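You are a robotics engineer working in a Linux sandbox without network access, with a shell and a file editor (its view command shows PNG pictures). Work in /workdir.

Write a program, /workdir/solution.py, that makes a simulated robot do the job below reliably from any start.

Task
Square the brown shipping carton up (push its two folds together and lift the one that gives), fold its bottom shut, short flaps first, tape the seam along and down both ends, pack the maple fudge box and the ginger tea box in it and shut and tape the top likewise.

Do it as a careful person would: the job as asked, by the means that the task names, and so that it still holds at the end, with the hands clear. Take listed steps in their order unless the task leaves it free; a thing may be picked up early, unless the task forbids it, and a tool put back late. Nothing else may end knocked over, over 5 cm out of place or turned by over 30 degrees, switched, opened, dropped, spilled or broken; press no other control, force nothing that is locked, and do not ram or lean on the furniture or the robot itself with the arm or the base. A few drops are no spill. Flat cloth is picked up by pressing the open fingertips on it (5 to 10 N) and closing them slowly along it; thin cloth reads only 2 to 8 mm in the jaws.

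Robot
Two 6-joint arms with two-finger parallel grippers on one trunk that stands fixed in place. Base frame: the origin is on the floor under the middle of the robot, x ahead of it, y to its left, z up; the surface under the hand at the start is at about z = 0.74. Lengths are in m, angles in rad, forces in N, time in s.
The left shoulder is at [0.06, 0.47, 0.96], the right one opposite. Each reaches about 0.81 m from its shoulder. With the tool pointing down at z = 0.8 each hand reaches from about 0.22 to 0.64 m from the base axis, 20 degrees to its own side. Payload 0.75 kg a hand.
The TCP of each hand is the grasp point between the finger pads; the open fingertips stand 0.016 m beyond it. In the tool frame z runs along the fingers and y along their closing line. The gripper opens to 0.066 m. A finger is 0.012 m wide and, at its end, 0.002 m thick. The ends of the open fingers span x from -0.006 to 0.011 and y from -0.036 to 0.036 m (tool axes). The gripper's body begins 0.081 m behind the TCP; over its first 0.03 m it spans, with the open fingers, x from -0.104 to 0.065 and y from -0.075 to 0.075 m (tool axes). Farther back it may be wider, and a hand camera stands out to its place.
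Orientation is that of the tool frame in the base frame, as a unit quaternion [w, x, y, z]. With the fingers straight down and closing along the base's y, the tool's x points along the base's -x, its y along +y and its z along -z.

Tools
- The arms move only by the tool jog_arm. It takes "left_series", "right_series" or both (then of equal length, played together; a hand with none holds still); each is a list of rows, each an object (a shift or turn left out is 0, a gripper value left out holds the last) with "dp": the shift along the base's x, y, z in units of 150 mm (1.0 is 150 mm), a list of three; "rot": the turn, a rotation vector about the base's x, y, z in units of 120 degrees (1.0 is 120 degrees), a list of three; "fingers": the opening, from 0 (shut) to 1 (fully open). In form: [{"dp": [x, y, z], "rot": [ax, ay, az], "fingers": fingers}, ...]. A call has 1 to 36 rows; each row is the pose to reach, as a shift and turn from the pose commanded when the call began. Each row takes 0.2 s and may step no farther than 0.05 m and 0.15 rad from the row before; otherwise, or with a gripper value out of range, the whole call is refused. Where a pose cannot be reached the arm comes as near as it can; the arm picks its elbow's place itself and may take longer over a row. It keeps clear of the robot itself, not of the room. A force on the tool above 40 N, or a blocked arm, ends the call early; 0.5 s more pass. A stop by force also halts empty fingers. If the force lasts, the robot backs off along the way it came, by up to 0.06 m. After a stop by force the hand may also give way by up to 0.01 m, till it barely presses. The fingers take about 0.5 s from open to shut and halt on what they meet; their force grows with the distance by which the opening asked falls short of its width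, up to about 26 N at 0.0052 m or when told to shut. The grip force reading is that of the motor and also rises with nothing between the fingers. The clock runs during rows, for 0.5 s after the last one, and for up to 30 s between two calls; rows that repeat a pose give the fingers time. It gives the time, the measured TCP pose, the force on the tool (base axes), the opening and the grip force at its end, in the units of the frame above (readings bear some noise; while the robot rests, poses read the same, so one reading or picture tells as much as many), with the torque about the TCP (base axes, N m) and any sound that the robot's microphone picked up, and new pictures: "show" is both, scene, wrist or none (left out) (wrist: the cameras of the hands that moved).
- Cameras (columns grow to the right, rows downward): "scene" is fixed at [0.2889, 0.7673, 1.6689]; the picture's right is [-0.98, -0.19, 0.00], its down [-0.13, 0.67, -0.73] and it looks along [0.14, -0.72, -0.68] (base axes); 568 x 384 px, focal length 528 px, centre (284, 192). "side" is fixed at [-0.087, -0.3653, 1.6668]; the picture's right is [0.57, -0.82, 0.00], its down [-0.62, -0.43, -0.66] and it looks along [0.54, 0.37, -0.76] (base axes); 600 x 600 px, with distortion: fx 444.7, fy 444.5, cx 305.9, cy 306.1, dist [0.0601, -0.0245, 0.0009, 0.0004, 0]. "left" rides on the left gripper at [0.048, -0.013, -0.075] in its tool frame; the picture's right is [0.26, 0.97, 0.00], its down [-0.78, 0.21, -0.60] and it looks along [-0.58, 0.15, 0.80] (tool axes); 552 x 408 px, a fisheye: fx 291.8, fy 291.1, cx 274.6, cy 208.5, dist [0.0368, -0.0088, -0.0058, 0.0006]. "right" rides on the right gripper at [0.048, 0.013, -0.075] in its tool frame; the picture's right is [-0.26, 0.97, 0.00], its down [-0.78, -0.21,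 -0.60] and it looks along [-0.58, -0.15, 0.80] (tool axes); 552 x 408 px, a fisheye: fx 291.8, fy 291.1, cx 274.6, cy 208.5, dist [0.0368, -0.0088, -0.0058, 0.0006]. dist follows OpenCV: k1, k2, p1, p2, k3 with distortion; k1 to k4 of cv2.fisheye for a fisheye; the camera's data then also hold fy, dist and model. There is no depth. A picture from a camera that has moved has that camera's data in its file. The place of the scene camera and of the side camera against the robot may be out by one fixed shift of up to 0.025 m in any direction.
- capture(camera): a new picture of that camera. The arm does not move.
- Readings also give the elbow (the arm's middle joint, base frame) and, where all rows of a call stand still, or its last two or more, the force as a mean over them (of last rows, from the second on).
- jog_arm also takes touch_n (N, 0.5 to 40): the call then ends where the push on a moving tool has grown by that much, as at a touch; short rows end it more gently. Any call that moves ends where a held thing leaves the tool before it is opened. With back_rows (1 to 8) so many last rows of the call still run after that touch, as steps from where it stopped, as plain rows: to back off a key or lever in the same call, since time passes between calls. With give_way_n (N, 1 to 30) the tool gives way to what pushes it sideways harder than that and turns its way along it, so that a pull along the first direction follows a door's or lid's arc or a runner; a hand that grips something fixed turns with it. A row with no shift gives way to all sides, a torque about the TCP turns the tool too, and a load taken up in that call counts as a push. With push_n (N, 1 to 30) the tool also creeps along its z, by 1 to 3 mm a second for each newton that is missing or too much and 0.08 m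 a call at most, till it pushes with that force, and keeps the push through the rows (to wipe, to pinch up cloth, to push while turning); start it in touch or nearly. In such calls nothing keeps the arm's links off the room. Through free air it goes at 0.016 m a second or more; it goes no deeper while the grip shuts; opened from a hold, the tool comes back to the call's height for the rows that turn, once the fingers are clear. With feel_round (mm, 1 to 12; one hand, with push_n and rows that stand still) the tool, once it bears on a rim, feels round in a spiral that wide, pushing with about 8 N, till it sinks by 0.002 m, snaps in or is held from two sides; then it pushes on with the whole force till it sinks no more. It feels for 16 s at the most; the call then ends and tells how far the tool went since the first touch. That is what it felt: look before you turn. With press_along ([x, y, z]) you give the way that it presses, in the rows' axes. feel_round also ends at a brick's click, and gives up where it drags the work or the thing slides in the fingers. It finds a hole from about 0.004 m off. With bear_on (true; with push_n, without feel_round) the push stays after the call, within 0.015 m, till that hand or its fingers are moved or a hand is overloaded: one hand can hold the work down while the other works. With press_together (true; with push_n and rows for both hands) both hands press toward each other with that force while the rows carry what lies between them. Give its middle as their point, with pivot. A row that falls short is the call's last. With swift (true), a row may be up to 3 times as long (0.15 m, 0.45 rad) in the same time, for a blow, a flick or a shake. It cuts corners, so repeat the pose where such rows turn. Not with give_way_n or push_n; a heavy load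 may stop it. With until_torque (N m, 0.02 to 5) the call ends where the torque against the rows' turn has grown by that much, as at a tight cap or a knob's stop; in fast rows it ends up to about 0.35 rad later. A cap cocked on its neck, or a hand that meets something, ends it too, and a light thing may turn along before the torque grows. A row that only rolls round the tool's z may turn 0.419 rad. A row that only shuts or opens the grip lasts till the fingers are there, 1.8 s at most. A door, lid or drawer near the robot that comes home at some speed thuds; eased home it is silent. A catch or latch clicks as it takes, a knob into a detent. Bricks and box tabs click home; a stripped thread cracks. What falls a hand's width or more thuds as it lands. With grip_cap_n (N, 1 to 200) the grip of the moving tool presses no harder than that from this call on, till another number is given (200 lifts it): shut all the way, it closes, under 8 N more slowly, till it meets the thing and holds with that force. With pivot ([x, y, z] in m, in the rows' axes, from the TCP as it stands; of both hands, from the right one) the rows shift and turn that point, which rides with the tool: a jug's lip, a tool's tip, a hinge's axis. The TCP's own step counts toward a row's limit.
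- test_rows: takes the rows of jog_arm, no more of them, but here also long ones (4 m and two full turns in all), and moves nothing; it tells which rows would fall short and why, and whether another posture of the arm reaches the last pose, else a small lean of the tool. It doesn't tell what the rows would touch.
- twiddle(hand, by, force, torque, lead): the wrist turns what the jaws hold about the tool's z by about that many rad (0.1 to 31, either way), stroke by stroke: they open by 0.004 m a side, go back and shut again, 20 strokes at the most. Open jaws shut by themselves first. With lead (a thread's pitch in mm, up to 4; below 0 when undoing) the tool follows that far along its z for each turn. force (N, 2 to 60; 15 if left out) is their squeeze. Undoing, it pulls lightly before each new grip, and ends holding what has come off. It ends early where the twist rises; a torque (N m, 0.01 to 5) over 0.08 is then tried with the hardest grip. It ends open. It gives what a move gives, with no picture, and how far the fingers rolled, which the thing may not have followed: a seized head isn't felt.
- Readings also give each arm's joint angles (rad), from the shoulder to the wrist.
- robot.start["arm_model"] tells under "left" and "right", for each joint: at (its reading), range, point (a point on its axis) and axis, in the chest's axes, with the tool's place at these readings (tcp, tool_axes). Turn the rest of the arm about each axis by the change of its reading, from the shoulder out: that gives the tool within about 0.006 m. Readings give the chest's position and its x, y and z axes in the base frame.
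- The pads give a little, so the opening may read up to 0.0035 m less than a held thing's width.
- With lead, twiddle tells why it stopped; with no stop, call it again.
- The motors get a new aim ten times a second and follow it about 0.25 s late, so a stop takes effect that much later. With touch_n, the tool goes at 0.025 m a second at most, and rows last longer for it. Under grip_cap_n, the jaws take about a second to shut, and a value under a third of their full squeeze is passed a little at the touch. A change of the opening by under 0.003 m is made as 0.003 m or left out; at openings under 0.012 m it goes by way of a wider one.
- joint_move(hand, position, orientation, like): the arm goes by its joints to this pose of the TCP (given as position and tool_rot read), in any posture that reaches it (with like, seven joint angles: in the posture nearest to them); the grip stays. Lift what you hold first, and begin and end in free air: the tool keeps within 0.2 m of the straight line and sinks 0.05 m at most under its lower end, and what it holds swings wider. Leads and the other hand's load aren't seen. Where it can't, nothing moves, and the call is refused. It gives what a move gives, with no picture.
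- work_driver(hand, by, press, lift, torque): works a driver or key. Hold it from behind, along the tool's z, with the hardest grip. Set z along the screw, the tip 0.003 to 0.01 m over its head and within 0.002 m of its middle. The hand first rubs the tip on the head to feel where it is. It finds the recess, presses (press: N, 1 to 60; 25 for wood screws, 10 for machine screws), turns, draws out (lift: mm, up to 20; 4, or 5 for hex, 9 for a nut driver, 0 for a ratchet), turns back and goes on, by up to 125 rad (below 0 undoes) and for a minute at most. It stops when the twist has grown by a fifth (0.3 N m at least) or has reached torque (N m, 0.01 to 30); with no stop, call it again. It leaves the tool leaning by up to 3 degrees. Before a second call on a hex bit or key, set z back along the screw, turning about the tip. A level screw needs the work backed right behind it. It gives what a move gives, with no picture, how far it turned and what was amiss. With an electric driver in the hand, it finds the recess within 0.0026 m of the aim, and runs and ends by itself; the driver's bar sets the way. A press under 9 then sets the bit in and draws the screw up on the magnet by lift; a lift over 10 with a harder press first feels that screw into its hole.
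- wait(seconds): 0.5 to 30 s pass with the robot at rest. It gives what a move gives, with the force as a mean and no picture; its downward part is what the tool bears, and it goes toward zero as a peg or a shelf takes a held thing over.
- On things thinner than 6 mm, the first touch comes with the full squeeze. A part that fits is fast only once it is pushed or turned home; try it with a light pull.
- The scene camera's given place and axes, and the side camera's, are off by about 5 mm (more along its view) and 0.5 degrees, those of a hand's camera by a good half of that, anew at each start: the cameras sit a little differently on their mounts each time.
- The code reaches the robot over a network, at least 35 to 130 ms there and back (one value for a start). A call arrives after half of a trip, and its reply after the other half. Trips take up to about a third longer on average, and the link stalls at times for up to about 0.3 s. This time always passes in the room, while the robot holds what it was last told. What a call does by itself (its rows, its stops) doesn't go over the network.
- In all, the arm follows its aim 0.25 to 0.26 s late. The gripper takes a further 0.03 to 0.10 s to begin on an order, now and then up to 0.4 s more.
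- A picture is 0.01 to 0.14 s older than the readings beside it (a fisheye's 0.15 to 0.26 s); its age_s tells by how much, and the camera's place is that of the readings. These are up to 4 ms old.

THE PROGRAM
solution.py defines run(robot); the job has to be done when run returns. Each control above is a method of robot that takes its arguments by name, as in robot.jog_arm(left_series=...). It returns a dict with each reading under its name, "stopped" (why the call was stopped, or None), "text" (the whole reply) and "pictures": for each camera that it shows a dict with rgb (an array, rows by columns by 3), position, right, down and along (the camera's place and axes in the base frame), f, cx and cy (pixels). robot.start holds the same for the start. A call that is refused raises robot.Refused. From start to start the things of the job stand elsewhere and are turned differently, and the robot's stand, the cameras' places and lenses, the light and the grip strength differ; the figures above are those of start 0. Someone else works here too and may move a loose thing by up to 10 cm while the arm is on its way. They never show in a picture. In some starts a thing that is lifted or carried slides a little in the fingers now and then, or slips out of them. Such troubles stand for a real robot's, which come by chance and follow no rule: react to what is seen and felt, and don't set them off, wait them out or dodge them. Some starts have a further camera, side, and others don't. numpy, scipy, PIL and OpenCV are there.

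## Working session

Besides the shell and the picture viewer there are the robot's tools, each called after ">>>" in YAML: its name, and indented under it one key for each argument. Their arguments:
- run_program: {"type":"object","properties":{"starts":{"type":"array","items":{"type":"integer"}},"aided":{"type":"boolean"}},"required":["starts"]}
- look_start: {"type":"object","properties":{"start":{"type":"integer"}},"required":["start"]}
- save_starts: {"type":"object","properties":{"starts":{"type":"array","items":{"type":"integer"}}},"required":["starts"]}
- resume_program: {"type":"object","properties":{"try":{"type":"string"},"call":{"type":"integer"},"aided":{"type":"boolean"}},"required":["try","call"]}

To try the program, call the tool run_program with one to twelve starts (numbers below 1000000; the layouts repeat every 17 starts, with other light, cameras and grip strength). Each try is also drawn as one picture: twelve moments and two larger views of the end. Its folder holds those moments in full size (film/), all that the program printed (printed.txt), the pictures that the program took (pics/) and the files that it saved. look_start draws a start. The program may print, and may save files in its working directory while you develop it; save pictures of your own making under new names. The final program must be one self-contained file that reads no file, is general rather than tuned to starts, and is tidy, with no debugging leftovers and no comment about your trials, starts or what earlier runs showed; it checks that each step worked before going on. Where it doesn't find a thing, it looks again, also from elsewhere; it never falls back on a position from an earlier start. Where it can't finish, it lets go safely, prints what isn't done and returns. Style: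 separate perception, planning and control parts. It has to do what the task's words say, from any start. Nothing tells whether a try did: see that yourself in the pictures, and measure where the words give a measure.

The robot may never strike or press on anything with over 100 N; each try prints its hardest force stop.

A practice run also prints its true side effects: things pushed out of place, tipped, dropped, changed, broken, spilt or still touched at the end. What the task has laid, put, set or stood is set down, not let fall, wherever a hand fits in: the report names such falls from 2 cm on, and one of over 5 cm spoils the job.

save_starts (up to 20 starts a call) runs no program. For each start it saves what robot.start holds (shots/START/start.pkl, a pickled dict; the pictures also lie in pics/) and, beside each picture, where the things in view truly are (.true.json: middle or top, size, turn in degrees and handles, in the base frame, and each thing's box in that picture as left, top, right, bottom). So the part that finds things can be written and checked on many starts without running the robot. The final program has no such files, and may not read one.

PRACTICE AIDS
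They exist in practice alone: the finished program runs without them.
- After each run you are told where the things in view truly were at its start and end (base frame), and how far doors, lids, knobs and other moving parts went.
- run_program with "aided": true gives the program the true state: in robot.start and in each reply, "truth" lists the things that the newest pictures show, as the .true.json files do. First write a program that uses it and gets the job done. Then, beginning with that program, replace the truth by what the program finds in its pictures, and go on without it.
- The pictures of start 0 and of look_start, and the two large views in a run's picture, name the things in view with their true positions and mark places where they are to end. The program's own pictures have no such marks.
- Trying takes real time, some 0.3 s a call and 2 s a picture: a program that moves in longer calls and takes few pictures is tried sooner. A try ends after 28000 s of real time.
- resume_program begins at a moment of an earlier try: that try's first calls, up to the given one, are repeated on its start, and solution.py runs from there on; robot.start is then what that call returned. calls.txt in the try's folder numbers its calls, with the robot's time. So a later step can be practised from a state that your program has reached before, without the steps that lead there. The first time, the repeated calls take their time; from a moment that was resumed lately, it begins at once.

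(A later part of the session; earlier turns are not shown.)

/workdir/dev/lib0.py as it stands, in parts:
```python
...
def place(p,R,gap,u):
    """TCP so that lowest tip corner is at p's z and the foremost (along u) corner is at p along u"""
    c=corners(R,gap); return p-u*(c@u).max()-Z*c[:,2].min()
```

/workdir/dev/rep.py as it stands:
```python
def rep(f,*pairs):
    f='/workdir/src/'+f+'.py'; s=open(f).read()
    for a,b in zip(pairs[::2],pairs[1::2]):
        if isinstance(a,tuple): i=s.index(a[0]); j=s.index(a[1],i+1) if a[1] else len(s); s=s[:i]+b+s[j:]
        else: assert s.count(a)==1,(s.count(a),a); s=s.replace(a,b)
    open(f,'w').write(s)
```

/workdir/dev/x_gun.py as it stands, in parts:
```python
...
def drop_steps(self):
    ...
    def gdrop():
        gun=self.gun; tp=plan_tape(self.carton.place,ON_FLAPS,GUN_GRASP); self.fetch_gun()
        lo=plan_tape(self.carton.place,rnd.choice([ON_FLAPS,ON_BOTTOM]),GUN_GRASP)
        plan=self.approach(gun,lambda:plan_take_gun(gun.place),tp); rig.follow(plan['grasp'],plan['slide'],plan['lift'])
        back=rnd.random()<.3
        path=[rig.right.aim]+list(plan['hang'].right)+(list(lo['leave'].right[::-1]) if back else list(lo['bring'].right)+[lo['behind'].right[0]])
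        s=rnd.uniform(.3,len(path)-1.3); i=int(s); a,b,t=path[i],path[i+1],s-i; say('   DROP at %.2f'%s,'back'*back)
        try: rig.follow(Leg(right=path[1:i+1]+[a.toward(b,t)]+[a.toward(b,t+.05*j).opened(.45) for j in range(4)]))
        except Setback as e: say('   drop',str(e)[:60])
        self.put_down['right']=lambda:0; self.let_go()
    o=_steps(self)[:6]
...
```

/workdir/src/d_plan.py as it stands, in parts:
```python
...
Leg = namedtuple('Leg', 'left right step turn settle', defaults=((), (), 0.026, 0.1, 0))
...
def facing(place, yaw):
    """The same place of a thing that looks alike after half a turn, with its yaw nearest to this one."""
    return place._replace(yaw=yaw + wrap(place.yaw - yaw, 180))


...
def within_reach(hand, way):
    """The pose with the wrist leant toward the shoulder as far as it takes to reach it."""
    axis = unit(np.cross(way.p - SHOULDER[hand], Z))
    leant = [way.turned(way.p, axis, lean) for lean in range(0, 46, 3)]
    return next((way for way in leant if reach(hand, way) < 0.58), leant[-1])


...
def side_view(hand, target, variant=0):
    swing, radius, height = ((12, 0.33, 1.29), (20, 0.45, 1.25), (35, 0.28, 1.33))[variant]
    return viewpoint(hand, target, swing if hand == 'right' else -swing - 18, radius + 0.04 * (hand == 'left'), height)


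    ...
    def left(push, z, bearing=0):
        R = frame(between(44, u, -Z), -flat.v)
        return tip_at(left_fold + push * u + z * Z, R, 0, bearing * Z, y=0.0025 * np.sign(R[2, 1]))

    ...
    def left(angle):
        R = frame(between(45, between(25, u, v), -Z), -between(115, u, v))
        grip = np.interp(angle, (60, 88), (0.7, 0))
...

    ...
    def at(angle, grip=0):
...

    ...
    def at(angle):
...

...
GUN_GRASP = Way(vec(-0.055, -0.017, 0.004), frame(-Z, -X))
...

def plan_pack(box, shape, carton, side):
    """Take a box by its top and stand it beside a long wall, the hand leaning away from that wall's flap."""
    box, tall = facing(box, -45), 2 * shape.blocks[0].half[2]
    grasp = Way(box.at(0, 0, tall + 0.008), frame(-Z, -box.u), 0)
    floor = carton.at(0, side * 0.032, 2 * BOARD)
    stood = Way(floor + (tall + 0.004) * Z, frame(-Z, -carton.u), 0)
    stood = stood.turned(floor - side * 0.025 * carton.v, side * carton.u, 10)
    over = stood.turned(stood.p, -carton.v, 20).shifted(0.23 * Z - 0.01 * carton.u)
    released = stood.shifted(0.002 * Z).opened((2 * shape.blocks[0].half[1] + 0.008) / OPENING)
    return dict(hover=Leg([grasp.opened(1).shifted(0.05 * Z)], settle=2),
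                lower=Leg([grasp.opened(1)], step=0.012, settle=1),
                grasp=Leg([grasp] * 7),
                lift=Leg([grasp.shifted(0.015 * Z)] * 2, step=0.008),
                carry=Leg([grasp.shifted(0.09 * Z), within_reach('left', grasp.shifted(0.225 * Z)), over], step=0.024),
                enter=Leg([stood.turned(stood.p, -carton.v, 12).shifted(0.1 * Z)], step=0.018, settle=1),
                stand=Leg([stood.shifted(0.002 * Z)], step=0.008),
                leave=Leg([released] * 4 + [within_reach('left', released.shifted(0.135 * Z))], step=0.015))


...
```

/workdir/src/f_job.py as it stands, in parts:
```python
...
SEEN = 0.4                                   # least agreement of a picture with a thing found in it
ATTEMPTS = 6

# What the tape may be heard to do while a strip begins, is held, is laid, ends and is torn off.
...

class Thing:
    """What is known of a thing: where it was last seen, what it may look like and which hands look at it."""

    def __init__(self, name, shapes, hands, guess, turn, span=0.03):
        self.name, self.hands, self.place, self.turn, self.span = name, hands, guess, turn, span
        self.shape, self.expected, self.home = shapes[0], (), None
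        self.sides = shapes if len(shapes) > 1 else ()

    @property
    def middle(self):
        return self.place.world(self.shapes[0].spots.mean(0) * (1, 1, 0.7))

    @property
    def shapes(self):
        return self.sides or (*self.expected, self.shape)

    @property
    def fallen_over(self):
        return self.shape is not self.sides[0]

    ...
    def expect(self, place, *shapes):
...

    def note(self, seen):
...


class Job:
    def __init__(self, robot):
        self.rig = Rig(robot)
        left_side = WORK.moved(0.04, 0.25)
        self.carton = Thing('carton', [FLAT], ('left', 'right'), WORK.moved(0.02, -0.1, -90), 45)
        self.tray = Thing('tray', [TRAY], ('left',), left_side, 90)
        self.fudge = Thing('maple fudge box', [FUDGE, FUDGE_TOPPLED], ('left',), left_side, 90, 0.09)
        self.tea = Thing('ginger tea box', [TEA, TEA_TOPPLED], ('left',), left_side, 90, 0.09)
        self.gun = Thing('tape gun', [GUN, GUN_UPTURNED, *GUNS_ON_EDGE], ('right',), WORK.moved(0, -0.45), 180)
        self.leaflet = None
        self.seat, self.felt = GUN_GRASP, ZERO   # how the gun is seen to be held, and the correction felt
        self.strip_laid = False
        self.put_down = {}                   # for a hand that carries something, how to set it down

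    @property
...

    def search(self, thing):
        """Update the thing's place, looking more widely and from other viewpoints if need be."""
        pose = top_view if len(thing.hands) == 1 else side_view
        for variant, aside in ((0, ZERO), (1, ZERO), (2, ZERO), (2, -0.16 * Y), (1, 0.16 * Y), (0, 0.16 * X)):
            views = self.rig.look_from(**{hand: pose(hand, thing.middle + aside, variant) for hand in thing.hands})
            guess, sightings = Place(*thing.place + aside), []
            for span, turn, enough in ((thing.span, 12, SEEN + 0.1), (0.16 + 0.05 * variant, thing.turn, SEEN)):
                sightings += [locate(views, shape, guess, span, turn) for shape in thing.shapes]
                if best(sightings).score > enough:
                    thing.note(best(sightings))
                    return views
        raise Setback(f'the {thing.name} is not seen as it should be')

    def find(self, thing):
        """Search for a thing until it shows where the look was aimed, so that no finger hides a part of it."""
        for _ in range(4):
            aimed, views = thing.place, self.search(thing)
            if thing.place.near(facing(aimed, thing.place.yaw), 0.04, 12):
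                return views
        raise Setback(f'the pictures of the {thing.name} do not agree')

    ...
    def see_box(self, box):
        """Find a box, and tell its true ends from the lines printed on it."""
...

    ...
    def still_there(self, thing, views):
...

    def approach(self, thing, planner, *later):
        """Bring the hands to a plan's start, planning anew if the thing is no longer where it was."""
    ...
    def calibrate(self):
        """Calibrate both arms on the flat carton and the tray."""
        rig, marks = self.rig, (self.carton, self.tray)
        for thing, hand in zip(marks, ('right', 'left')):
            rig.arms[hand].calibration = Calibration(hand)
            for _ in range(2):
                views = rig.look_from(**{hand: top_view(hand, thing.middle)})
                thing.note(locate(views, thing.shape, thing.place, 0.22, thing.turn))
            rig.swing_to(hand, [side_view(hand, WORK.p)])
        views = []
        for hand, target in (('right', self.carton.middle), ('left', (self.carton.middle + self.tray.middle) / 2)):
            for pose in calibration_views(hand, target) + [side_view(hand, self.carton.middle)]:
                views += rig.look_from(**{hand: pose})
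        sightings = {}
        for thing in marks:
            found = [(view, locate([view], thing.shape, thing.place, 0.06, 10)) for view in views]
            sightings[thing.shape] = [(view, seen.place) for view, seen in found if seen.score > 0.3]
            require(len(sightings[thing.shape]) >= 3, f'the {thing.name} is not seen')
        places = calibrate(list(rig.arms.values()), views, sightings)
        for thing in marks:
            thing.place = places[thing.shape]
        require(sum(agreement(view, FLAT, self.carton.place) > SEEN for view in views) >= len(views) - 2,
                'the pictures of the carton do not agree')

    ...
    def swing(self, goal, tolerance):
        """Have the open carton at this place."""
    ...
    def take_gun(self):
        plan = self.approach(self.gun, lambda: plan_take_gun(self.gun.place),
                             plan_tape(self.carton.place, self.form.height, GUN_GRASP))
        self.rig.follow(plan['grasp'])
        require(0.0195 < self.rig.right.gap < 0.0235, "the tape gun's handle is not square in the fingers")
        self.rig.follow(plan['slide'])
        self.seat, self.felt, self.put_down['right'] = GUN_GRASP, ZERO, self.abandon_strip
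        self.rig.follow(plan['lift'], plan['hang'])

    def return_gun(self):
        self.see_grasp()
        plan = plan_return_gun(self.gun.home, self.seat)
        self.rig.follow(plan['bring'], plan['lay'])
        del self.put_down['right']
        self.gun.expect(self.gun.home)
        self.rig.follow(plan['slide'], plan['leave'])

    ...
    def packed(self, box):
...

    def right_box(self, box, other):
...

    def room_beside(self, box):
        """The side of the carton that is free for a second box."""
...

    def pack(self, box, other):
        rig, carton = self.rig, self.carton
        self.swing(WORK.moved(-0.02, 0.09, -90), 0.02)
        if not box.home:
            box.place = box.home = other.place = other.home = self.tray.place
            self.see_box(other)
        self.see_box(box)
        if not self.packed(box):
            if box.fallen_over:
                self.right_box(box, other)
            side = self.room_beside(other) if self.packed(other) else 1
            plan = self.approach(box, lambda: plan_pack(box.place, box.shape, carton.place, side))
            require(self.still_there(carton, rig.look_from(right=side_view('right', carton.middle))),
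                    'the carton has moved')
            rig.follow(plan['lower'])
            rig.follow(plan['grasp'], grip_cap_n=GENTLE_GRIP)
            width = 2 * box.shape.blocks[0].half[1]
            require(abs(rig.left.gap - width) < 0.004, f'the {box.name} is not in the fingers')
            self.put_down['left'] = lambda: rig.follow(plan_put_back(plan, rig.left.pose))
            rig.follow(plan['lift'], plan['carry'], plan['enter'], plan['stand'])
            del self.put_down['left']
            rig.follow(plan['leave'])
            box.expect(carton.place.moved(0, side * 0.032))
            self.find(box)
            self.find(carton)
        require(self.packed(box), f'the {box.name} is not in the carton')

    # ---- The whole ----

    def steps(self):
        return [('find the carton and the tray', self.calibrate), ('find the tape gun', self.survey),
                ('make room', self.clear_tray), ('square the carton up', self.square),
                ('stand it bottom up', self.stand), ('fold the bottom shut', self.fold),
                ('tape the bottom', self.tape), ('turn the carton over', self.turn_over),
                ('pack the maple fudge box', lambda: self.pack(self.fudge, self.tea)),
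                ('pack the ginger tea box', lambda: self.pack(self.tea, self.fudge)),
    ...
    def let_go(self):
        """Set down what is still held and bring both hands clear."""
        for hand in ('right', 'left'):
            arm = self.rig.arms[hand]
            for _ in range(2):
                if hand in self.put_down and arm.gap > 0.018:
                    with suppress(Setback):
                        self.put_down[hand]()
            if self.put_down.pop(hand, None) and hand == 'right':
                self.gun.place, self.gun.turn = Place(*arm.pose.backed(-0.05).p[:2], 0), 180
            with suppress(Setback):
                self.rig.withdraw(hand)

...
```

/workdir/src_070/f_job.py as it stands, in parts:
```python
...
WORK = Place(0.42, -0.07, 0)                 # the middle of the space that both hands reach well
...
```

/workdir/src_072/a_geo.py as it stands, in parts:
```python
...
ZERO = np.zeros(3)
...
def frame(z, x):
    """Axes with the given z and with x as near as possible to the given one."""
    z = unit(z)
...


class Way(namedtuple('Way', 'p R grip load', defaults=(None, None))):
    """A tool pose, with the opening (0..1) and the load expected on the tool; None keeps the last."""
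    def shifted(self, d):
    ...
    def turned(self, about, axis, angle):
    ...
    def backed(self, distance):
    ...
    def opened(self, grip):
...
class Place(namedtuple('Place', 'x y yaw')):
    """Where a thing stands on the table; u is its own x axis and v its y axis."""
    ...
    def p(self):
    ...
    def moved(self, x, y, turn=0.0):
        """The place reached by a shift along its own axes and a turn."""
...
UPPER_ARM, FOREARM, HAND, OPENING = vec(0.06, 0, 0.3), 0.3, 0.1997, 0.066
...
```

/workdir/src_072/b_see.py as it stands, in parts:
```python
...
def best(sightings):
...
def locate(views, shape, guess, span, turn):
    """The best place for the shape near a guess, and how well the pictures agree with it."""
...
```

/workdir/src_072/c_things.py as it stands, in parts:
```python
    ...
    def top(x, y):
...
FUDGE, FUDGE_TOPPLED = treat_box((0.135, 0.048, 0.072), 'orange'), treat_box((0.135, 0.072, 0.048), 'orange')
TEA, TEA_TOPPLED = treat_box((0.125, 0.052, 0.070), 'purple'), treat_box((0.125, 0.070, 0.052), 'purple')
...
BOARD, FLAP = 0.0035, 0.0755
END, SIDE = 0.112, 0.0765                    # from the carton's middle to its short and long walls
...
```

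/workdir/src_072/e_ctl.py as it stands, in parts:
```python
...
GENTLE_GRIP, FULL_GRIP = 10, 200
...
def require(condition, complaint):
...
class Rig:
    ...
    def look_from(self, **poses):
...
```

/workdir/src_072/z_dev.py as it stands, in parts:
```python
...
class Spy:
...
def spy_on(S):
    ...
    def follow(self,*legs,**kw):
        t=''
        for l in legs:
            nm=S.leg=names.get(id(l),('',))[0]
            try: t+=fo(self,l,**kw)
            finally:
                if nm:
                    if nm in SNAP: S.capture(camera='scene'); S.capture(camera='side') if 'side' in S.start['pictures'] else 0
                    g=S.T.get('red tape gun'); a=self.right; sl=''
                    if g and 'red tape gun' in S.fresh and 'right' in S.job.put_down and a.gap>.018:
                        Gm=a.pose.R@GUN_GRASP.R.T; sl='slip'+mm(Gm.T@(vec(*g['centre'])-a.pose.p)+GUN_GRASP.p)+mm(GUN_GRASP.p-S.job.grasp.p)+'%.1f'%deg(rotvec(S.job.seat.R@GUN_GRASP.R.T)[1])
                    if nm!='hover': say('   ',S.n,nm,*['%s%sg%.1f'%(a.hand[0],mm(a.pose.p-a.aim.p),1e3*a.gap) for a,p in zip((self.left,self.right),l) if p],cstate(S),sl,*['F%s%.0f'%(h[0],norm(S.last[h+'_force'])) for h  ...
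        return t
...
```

```bash
cd /workdir/dev; cat > ed.py <<'EOF'
from rep import rep
rep('d_plan',
("def plan_pack(box, shape, carton, side):",""),
'''def plan_take_box(box, shape):
    """Take a box by its top."""
    box = facing(box, -45)
    grasp = Way(box.at(0, 0, 2 * shape.blocks[0].half[2] + 0.008), frame(-Z, -box.u), 0)
    return dict(hover=Leg([grasp.opened(1).shifted(0.05 * Z)], settle=2),
                lower=Leg([grasp.opened(1)], step=0.012, settle=1),
                grasp=Leg([grasp] * 7),
                lift=Leg([grasp.shifted(0.015 * Z)] * 2, step=0.008))


def plan_return_box(box, shape, home):
    """Stand a box that has got astray back in its place on the tray."""
    take = plan_take_box(box, shape)
    grasp, stood = take['grasp'].left[0], plan_take_box(home, shape)['grasp'].left[0]
    return dict(take, carry=Leg([grasp.shifted(0.09 * Z)], step=0.024),
                enter=Leg([stood.shifted(0.09 * Z)], settle=1),
                stand=Leg([stood], step=0.008),
                leave=Leg([stood.opened(1)] * 4 + [stood.opened(1).shifted(0.06 * Z)], step=0.015))


def plan_pack(box, shape, carton, side):
    """Stand a box beside a long wall of the carton, the hand leaning away from that wall's flap."""
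    take, (_, wide, tall) = plan_take_box(box, shape), 2 * shape.blocks[0].half
    grasp, floor = take['grasp'].left[0], carton.at(0, side * 0.032, 2 * BOARD)
    stood = Way(floor + (tall + 0.004) * Z, frame(-Z, -carton.u), 0)
    stood = stood.turned(floor - side * 0.025 * carton.v, side * carton.u, 10)
    over = stood.turned(stood.p, -carton.v, 20).shifted(0.23 * Z - 0.01 * carton.u)
    released = stood.shifted(0.002 * Z).opened((wide + 0.008) / OPENING)
    return dict(take, carry=Leg([grasp.shifted(0.09 * Z), within_reach('left', grasp.shifted(0.225 * Z)), over],
                                step=0.024),
                enter=Leg([stood.turned(stood.p, -carton.v, 12).shifted(0.1 * Z)], step=0.018, settle=1),
                stand=Leg([stood.shifted(0.002 * Z)], step=0.008),
                leave=Leg([released] * 4 + [within_reach('left', released.shifted(0.135 * Z))], step=0.015))


def plan_put_back(plan, pose):
    """The leg that takes a box from this pose back to where the plan found it."""
    grasp = plan['grasp'].left[0]
    above = within_reach('left', grasp.shifted(0.225 * Z))
    clear = within_reach('left', pose.shifted((above.p - pose.p) * Z))
    return Leg([clear, above, grasp.shifted(0.09 * Z), grasp], step=0.012)
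''')
rep('f_job',
("class Thing:","    @property\n    def middle"),
'''class Thing:
    """What is known of a thing: where it was last seen, what it may look like and which hands look at it.

    It is sought within `span` of its place at first, and turned by up to `turn` in the end;
    an agreement of `sure` ends the search."""

    def __init__(self, name, shapes, hands, guess, turn, span=0.03, sure=SEEN):
        self.name, self.hands, self.turn, self.span, self.sure = name, hands, turn, span, sure
        self.place, self.shape, self.expected, self.home = guess, shapes[0], (), None
        self.sides = shapes if len(shapes) > 1 else ()

''',
"[FUDGE, FUDGE_TOPPLED], ('left',), left_side, 90, 0.09)","[FUDGE, FUDGE_TOPPLED], ('left',), left_side, 90, 0.09, 0.58)",
"[TEA, TEA_TOPPLED], ('left',), left_side, 90, 0.09)","[TEA, TEA_TOPPLED], ('left',), left_side, 90, 0.09, 0.5)",
"""        self.put_down = {}                   # for a hand that carries something, how to set it down
""","""        self.held = {}                           # for a hand that carries a thing: the thing, and how to set it down
""",
("    def search(self, thing):","    def find(self"),
'''    def sightings(self, thing):
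        """Ever wider searches from more and more viewpoints, each with the agreement that would settle the matter."""
        pose = top_view if len(thing.hands) == 1 else side_view
        for variant, aside in ((0, ZERO), (1, ZERO), (2, ZERO), (2, -0.16 * Y), (1, 0.16 * Y), (0, 0.16 * X)):
            views = self.rig.look_from(**{hand: pose(hand, thing.middle + aside, variant) for hand in thing.hands})
            for span, turn, enough in ((thing.span, 12, SEEN + 0.1), (0.16 + 0.05 * variant, thing.turn, SEEN)):
                seen = best(locate(views, shape, Place(*thing.place + aside), span, turn) for shape in thing.shapes)
                yield seen, views, max(enough, thing.sure)

    def search(self, thing):
        """Update the thing's place; returns the views that show it."""
        found = []
        for seen, views, enough in self.sightings(thing):
            found.append((seen, views))
            seen, views = max(found, key=lambda each: each[0].score)
            if seen.score > enough:
                break
        require(seen.score > SEEN, f'the {thing.name} is not seen as it should be')
        thing.note(seen)
        return views

''',
"""        self.seat, self.felt, self.put_down['right'] = GUN_GRASP, ZERO, self.abandon_strip
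""","""        self.seat, self.felt, self.held['right'] = GUN_GRASP, ZERO, (self.gun, self.abandon_strip)
""",
"del self.put_down['right']","del self.held['right']",
("    def pack(self, box, other):","    # ---- The whole"),
'''    def carry_box(self, box, plan):
        rig = self.rig
        rig.follow(plan['lower'])
        rig.follow(plan['grasp'], grip_cap_n=GENTLE_GRIP)
        require(-0.007 < rig.left.gap - 2 * box.shape.blocks[0].half[1] < 0.004,
                f'the {box.name} is not in the fingers')
        self.held['left'] = box, lambda: rig.follow(plan_put_back(plan, rig.left.pose))
        rig.follow(plan['lift'], plan['carry'], plan['enter'], plan['stand'])
        del self.held['left']
        rig.follow(plan['leave'])

    def fetch_box(self, box, other):
        """Have the box standing where the hand can take it without touching the carton."""
        crowded = box.place.y < PACKING.y + END + 0.11
        if crowded:
            self.swing(PACKING._replace(y=max(box.place.y - END - 0.18, WORK.y - 0.14)), 0.02)
        if box.fallen_over:
            self.right_box(box, other)
        if crowded:
            self.carry_box(box, self.approach(box, lambda: plan_return_box(box.place, box.shape, box.home)))
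            box.expect(box.home)
            self.see_box(box)

    def pack(self, box, other):
        carton = self.carton
        for each in (other, box):
            if not each.home:
                each.expect(self.tray.place)
                self.see_box(each)
                each.home = each.place
            elif each is box:
                self.see_box(box)
        if not self.packed(box):
            self.fetch_box(box, other)
            self.swing(PACKING, 0.02)
            side = self.room_beside(other) if self.packed(other) else 1
            plan = self.approach(box, lambda: plan_pack(box.place, box.shape, carton.place, side))
            require(self.still_there(carton, self.rig.look_from(right=side_view('right', carton.middle))),
                    'the carton has moved')
            self.carry_box(box, plan)
            box.expect(carton.place.moved(0, side * 0.032))
            self.find(box)
            self.find(carton)
        require(self.packed(box), f'the {box.name} is not in the carton')

''',
("            for _ in range(2):\n                if hand in self.put_down","            with suppress(Setback):\n                self.rig.withdraw"),
'''            thing, put_down = self.held.get(hand, (None, None))
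            for _ in range(2):
                if hand in self.held and arm.gap > 0.018:
                    with suppress(Setback):
                        put_down()
                        break
            if self.held.pop(hand, None):
                thing.expect(Place(*arm.pose.backed(-0.05).p[:2], thing.place.yaw))
''',
"ATTEMPTS = 6\n","PACKING = WORK.moved(-0.02, 0.09, -90)       # where the carton stands while it is packed\nATTEMPTS = 6\n")
EOF
PYTHONPATH=. python3 ed.py; sed -i 's/S.job.put_down/S.job.held/' ../src/z_dev.py; sed -i "s/self.put_down\['right'\]=lambda:0/self.held['right']=(gun,lambda:0)/" x_gun.py; grep -n -A22 "def let_go" ../src/f_job.py; grep -B1 -A12 "SETBACK 366" ../runs/073_start2/log.txt | cut -c1-120; sed -n '366,376p' ../runs/073_start2/calls.txt | cut -c1-150
```

```text
534:    def let_go(self):
535-        """Set down what is still held and bring both hands clear."""
536-        for hand in ('right', 'left'):
537-            arm = self.rig.arms[hand]
538-            thing, put_down = self.held.get(hand, (None, None))
539-            for _ in range(2):
540-                if hand in self.held and arm.gap > 0.018:
541-                    with suppress(Setback):
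542-                        put_down()
543-                        break
544-            if self.held.pop(hand, None):
545-                thing.expect(Place(*arm.pose.backed(-0.05).p[:2], thing.place.yaw))
546-            with suppress(Setback):
547-                self.rig.withdraw(hand)
548-
549-    def attempt(self, name, step):
550-        for attempt in range(ATTEMPTS):
551-            try:
552-                if attempt and self.leaflet:
553-                    self.see_carton()
554-                step()
555-                return True
556-            except Setback as setback:
    ! 366 stopped in row 3 (left hand): the held thing left the tool; the commanded pose is now the measured one
SETBACK 366 Setback while trying to pack the maple fudge box: a move ended early (stopped in row 3 (left hand): the held
  see w90 376 brown 0.03 (401,28) -89.8 s0.56 
   meas (401,28) -89.7 s0.57 w90 (0,0,0,2)
  see  379 orange 0.09 (460,417) -1.2 s0.82 [('(463,415,780)', -1.0, 0)]
   approach 384 (1,1) -0.1 (84)
   approach 386 (2,3) -0.2 (53)
    387 lower l(0,0,0)g65.5  
    388 grasp l(-1,0,-1)g47.1  
    389 lift l(-3,1,-5)g47.1  
    390 carry l(-4,1,-9)g47.1  
    392 enter l(-1,0,-3)g47.1  
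    393 stand l(6,1,8)g47.1 C(403,24,794) az90 w87 b(90,90,90,90) t 
    394 leave l(-2,-2,3)g56.0 C(402,24,792) az91 w87 b(90,90,90,90) t(0,0,0,-2) 
366 653.8 s jog_arm
367 653.8 s capture
368 656.0 s jog_arm
369 658.1 s jog_arm
370 659.9 s jog_arm
371 661.1 s joint_move
372 662.0 s joint_move
373 663.3 s jog_arm
374 664.4 s wait
375 664.4 s capture
376 664.5 s capture
```

```bash
cd /workdir; ls; wc -l src/*; cat dev/b.sh
```

```text
L
__pycache__
dev
pics
runs
shots
solution.py
src
src_061
src_063
src_065
src_067
src_070
src_072
start0
sumtruth.py
v
   216 src/a_geo.py
   321 src/b_see.py
   216 src/c_things.py
   590 src/d_plan.py
   240 src/e_ctl.py
   567 src/f_job.py
   130 src/z_dev.py
  2280 total
#!/bin/bash
# b.sh LAST [try call] : practice build (env SNAP="leg leg" = legs after which fixed cameras are captured)
cd /workdir/src; R=None; [ -n "$2" ] && R="('$2',$3)"
( cat [a-f]_*.py z_dev.py $EXTRA; echo "ATTEMPTS=${ATT:-3}; LAST=$1; RESUME=$R; SNAP='$SNAP'.split(); FINE='$FINE'.split()" ) > ../solution.py; python3 -m py_compile ../solution.py && echo built $(date +%T)
```

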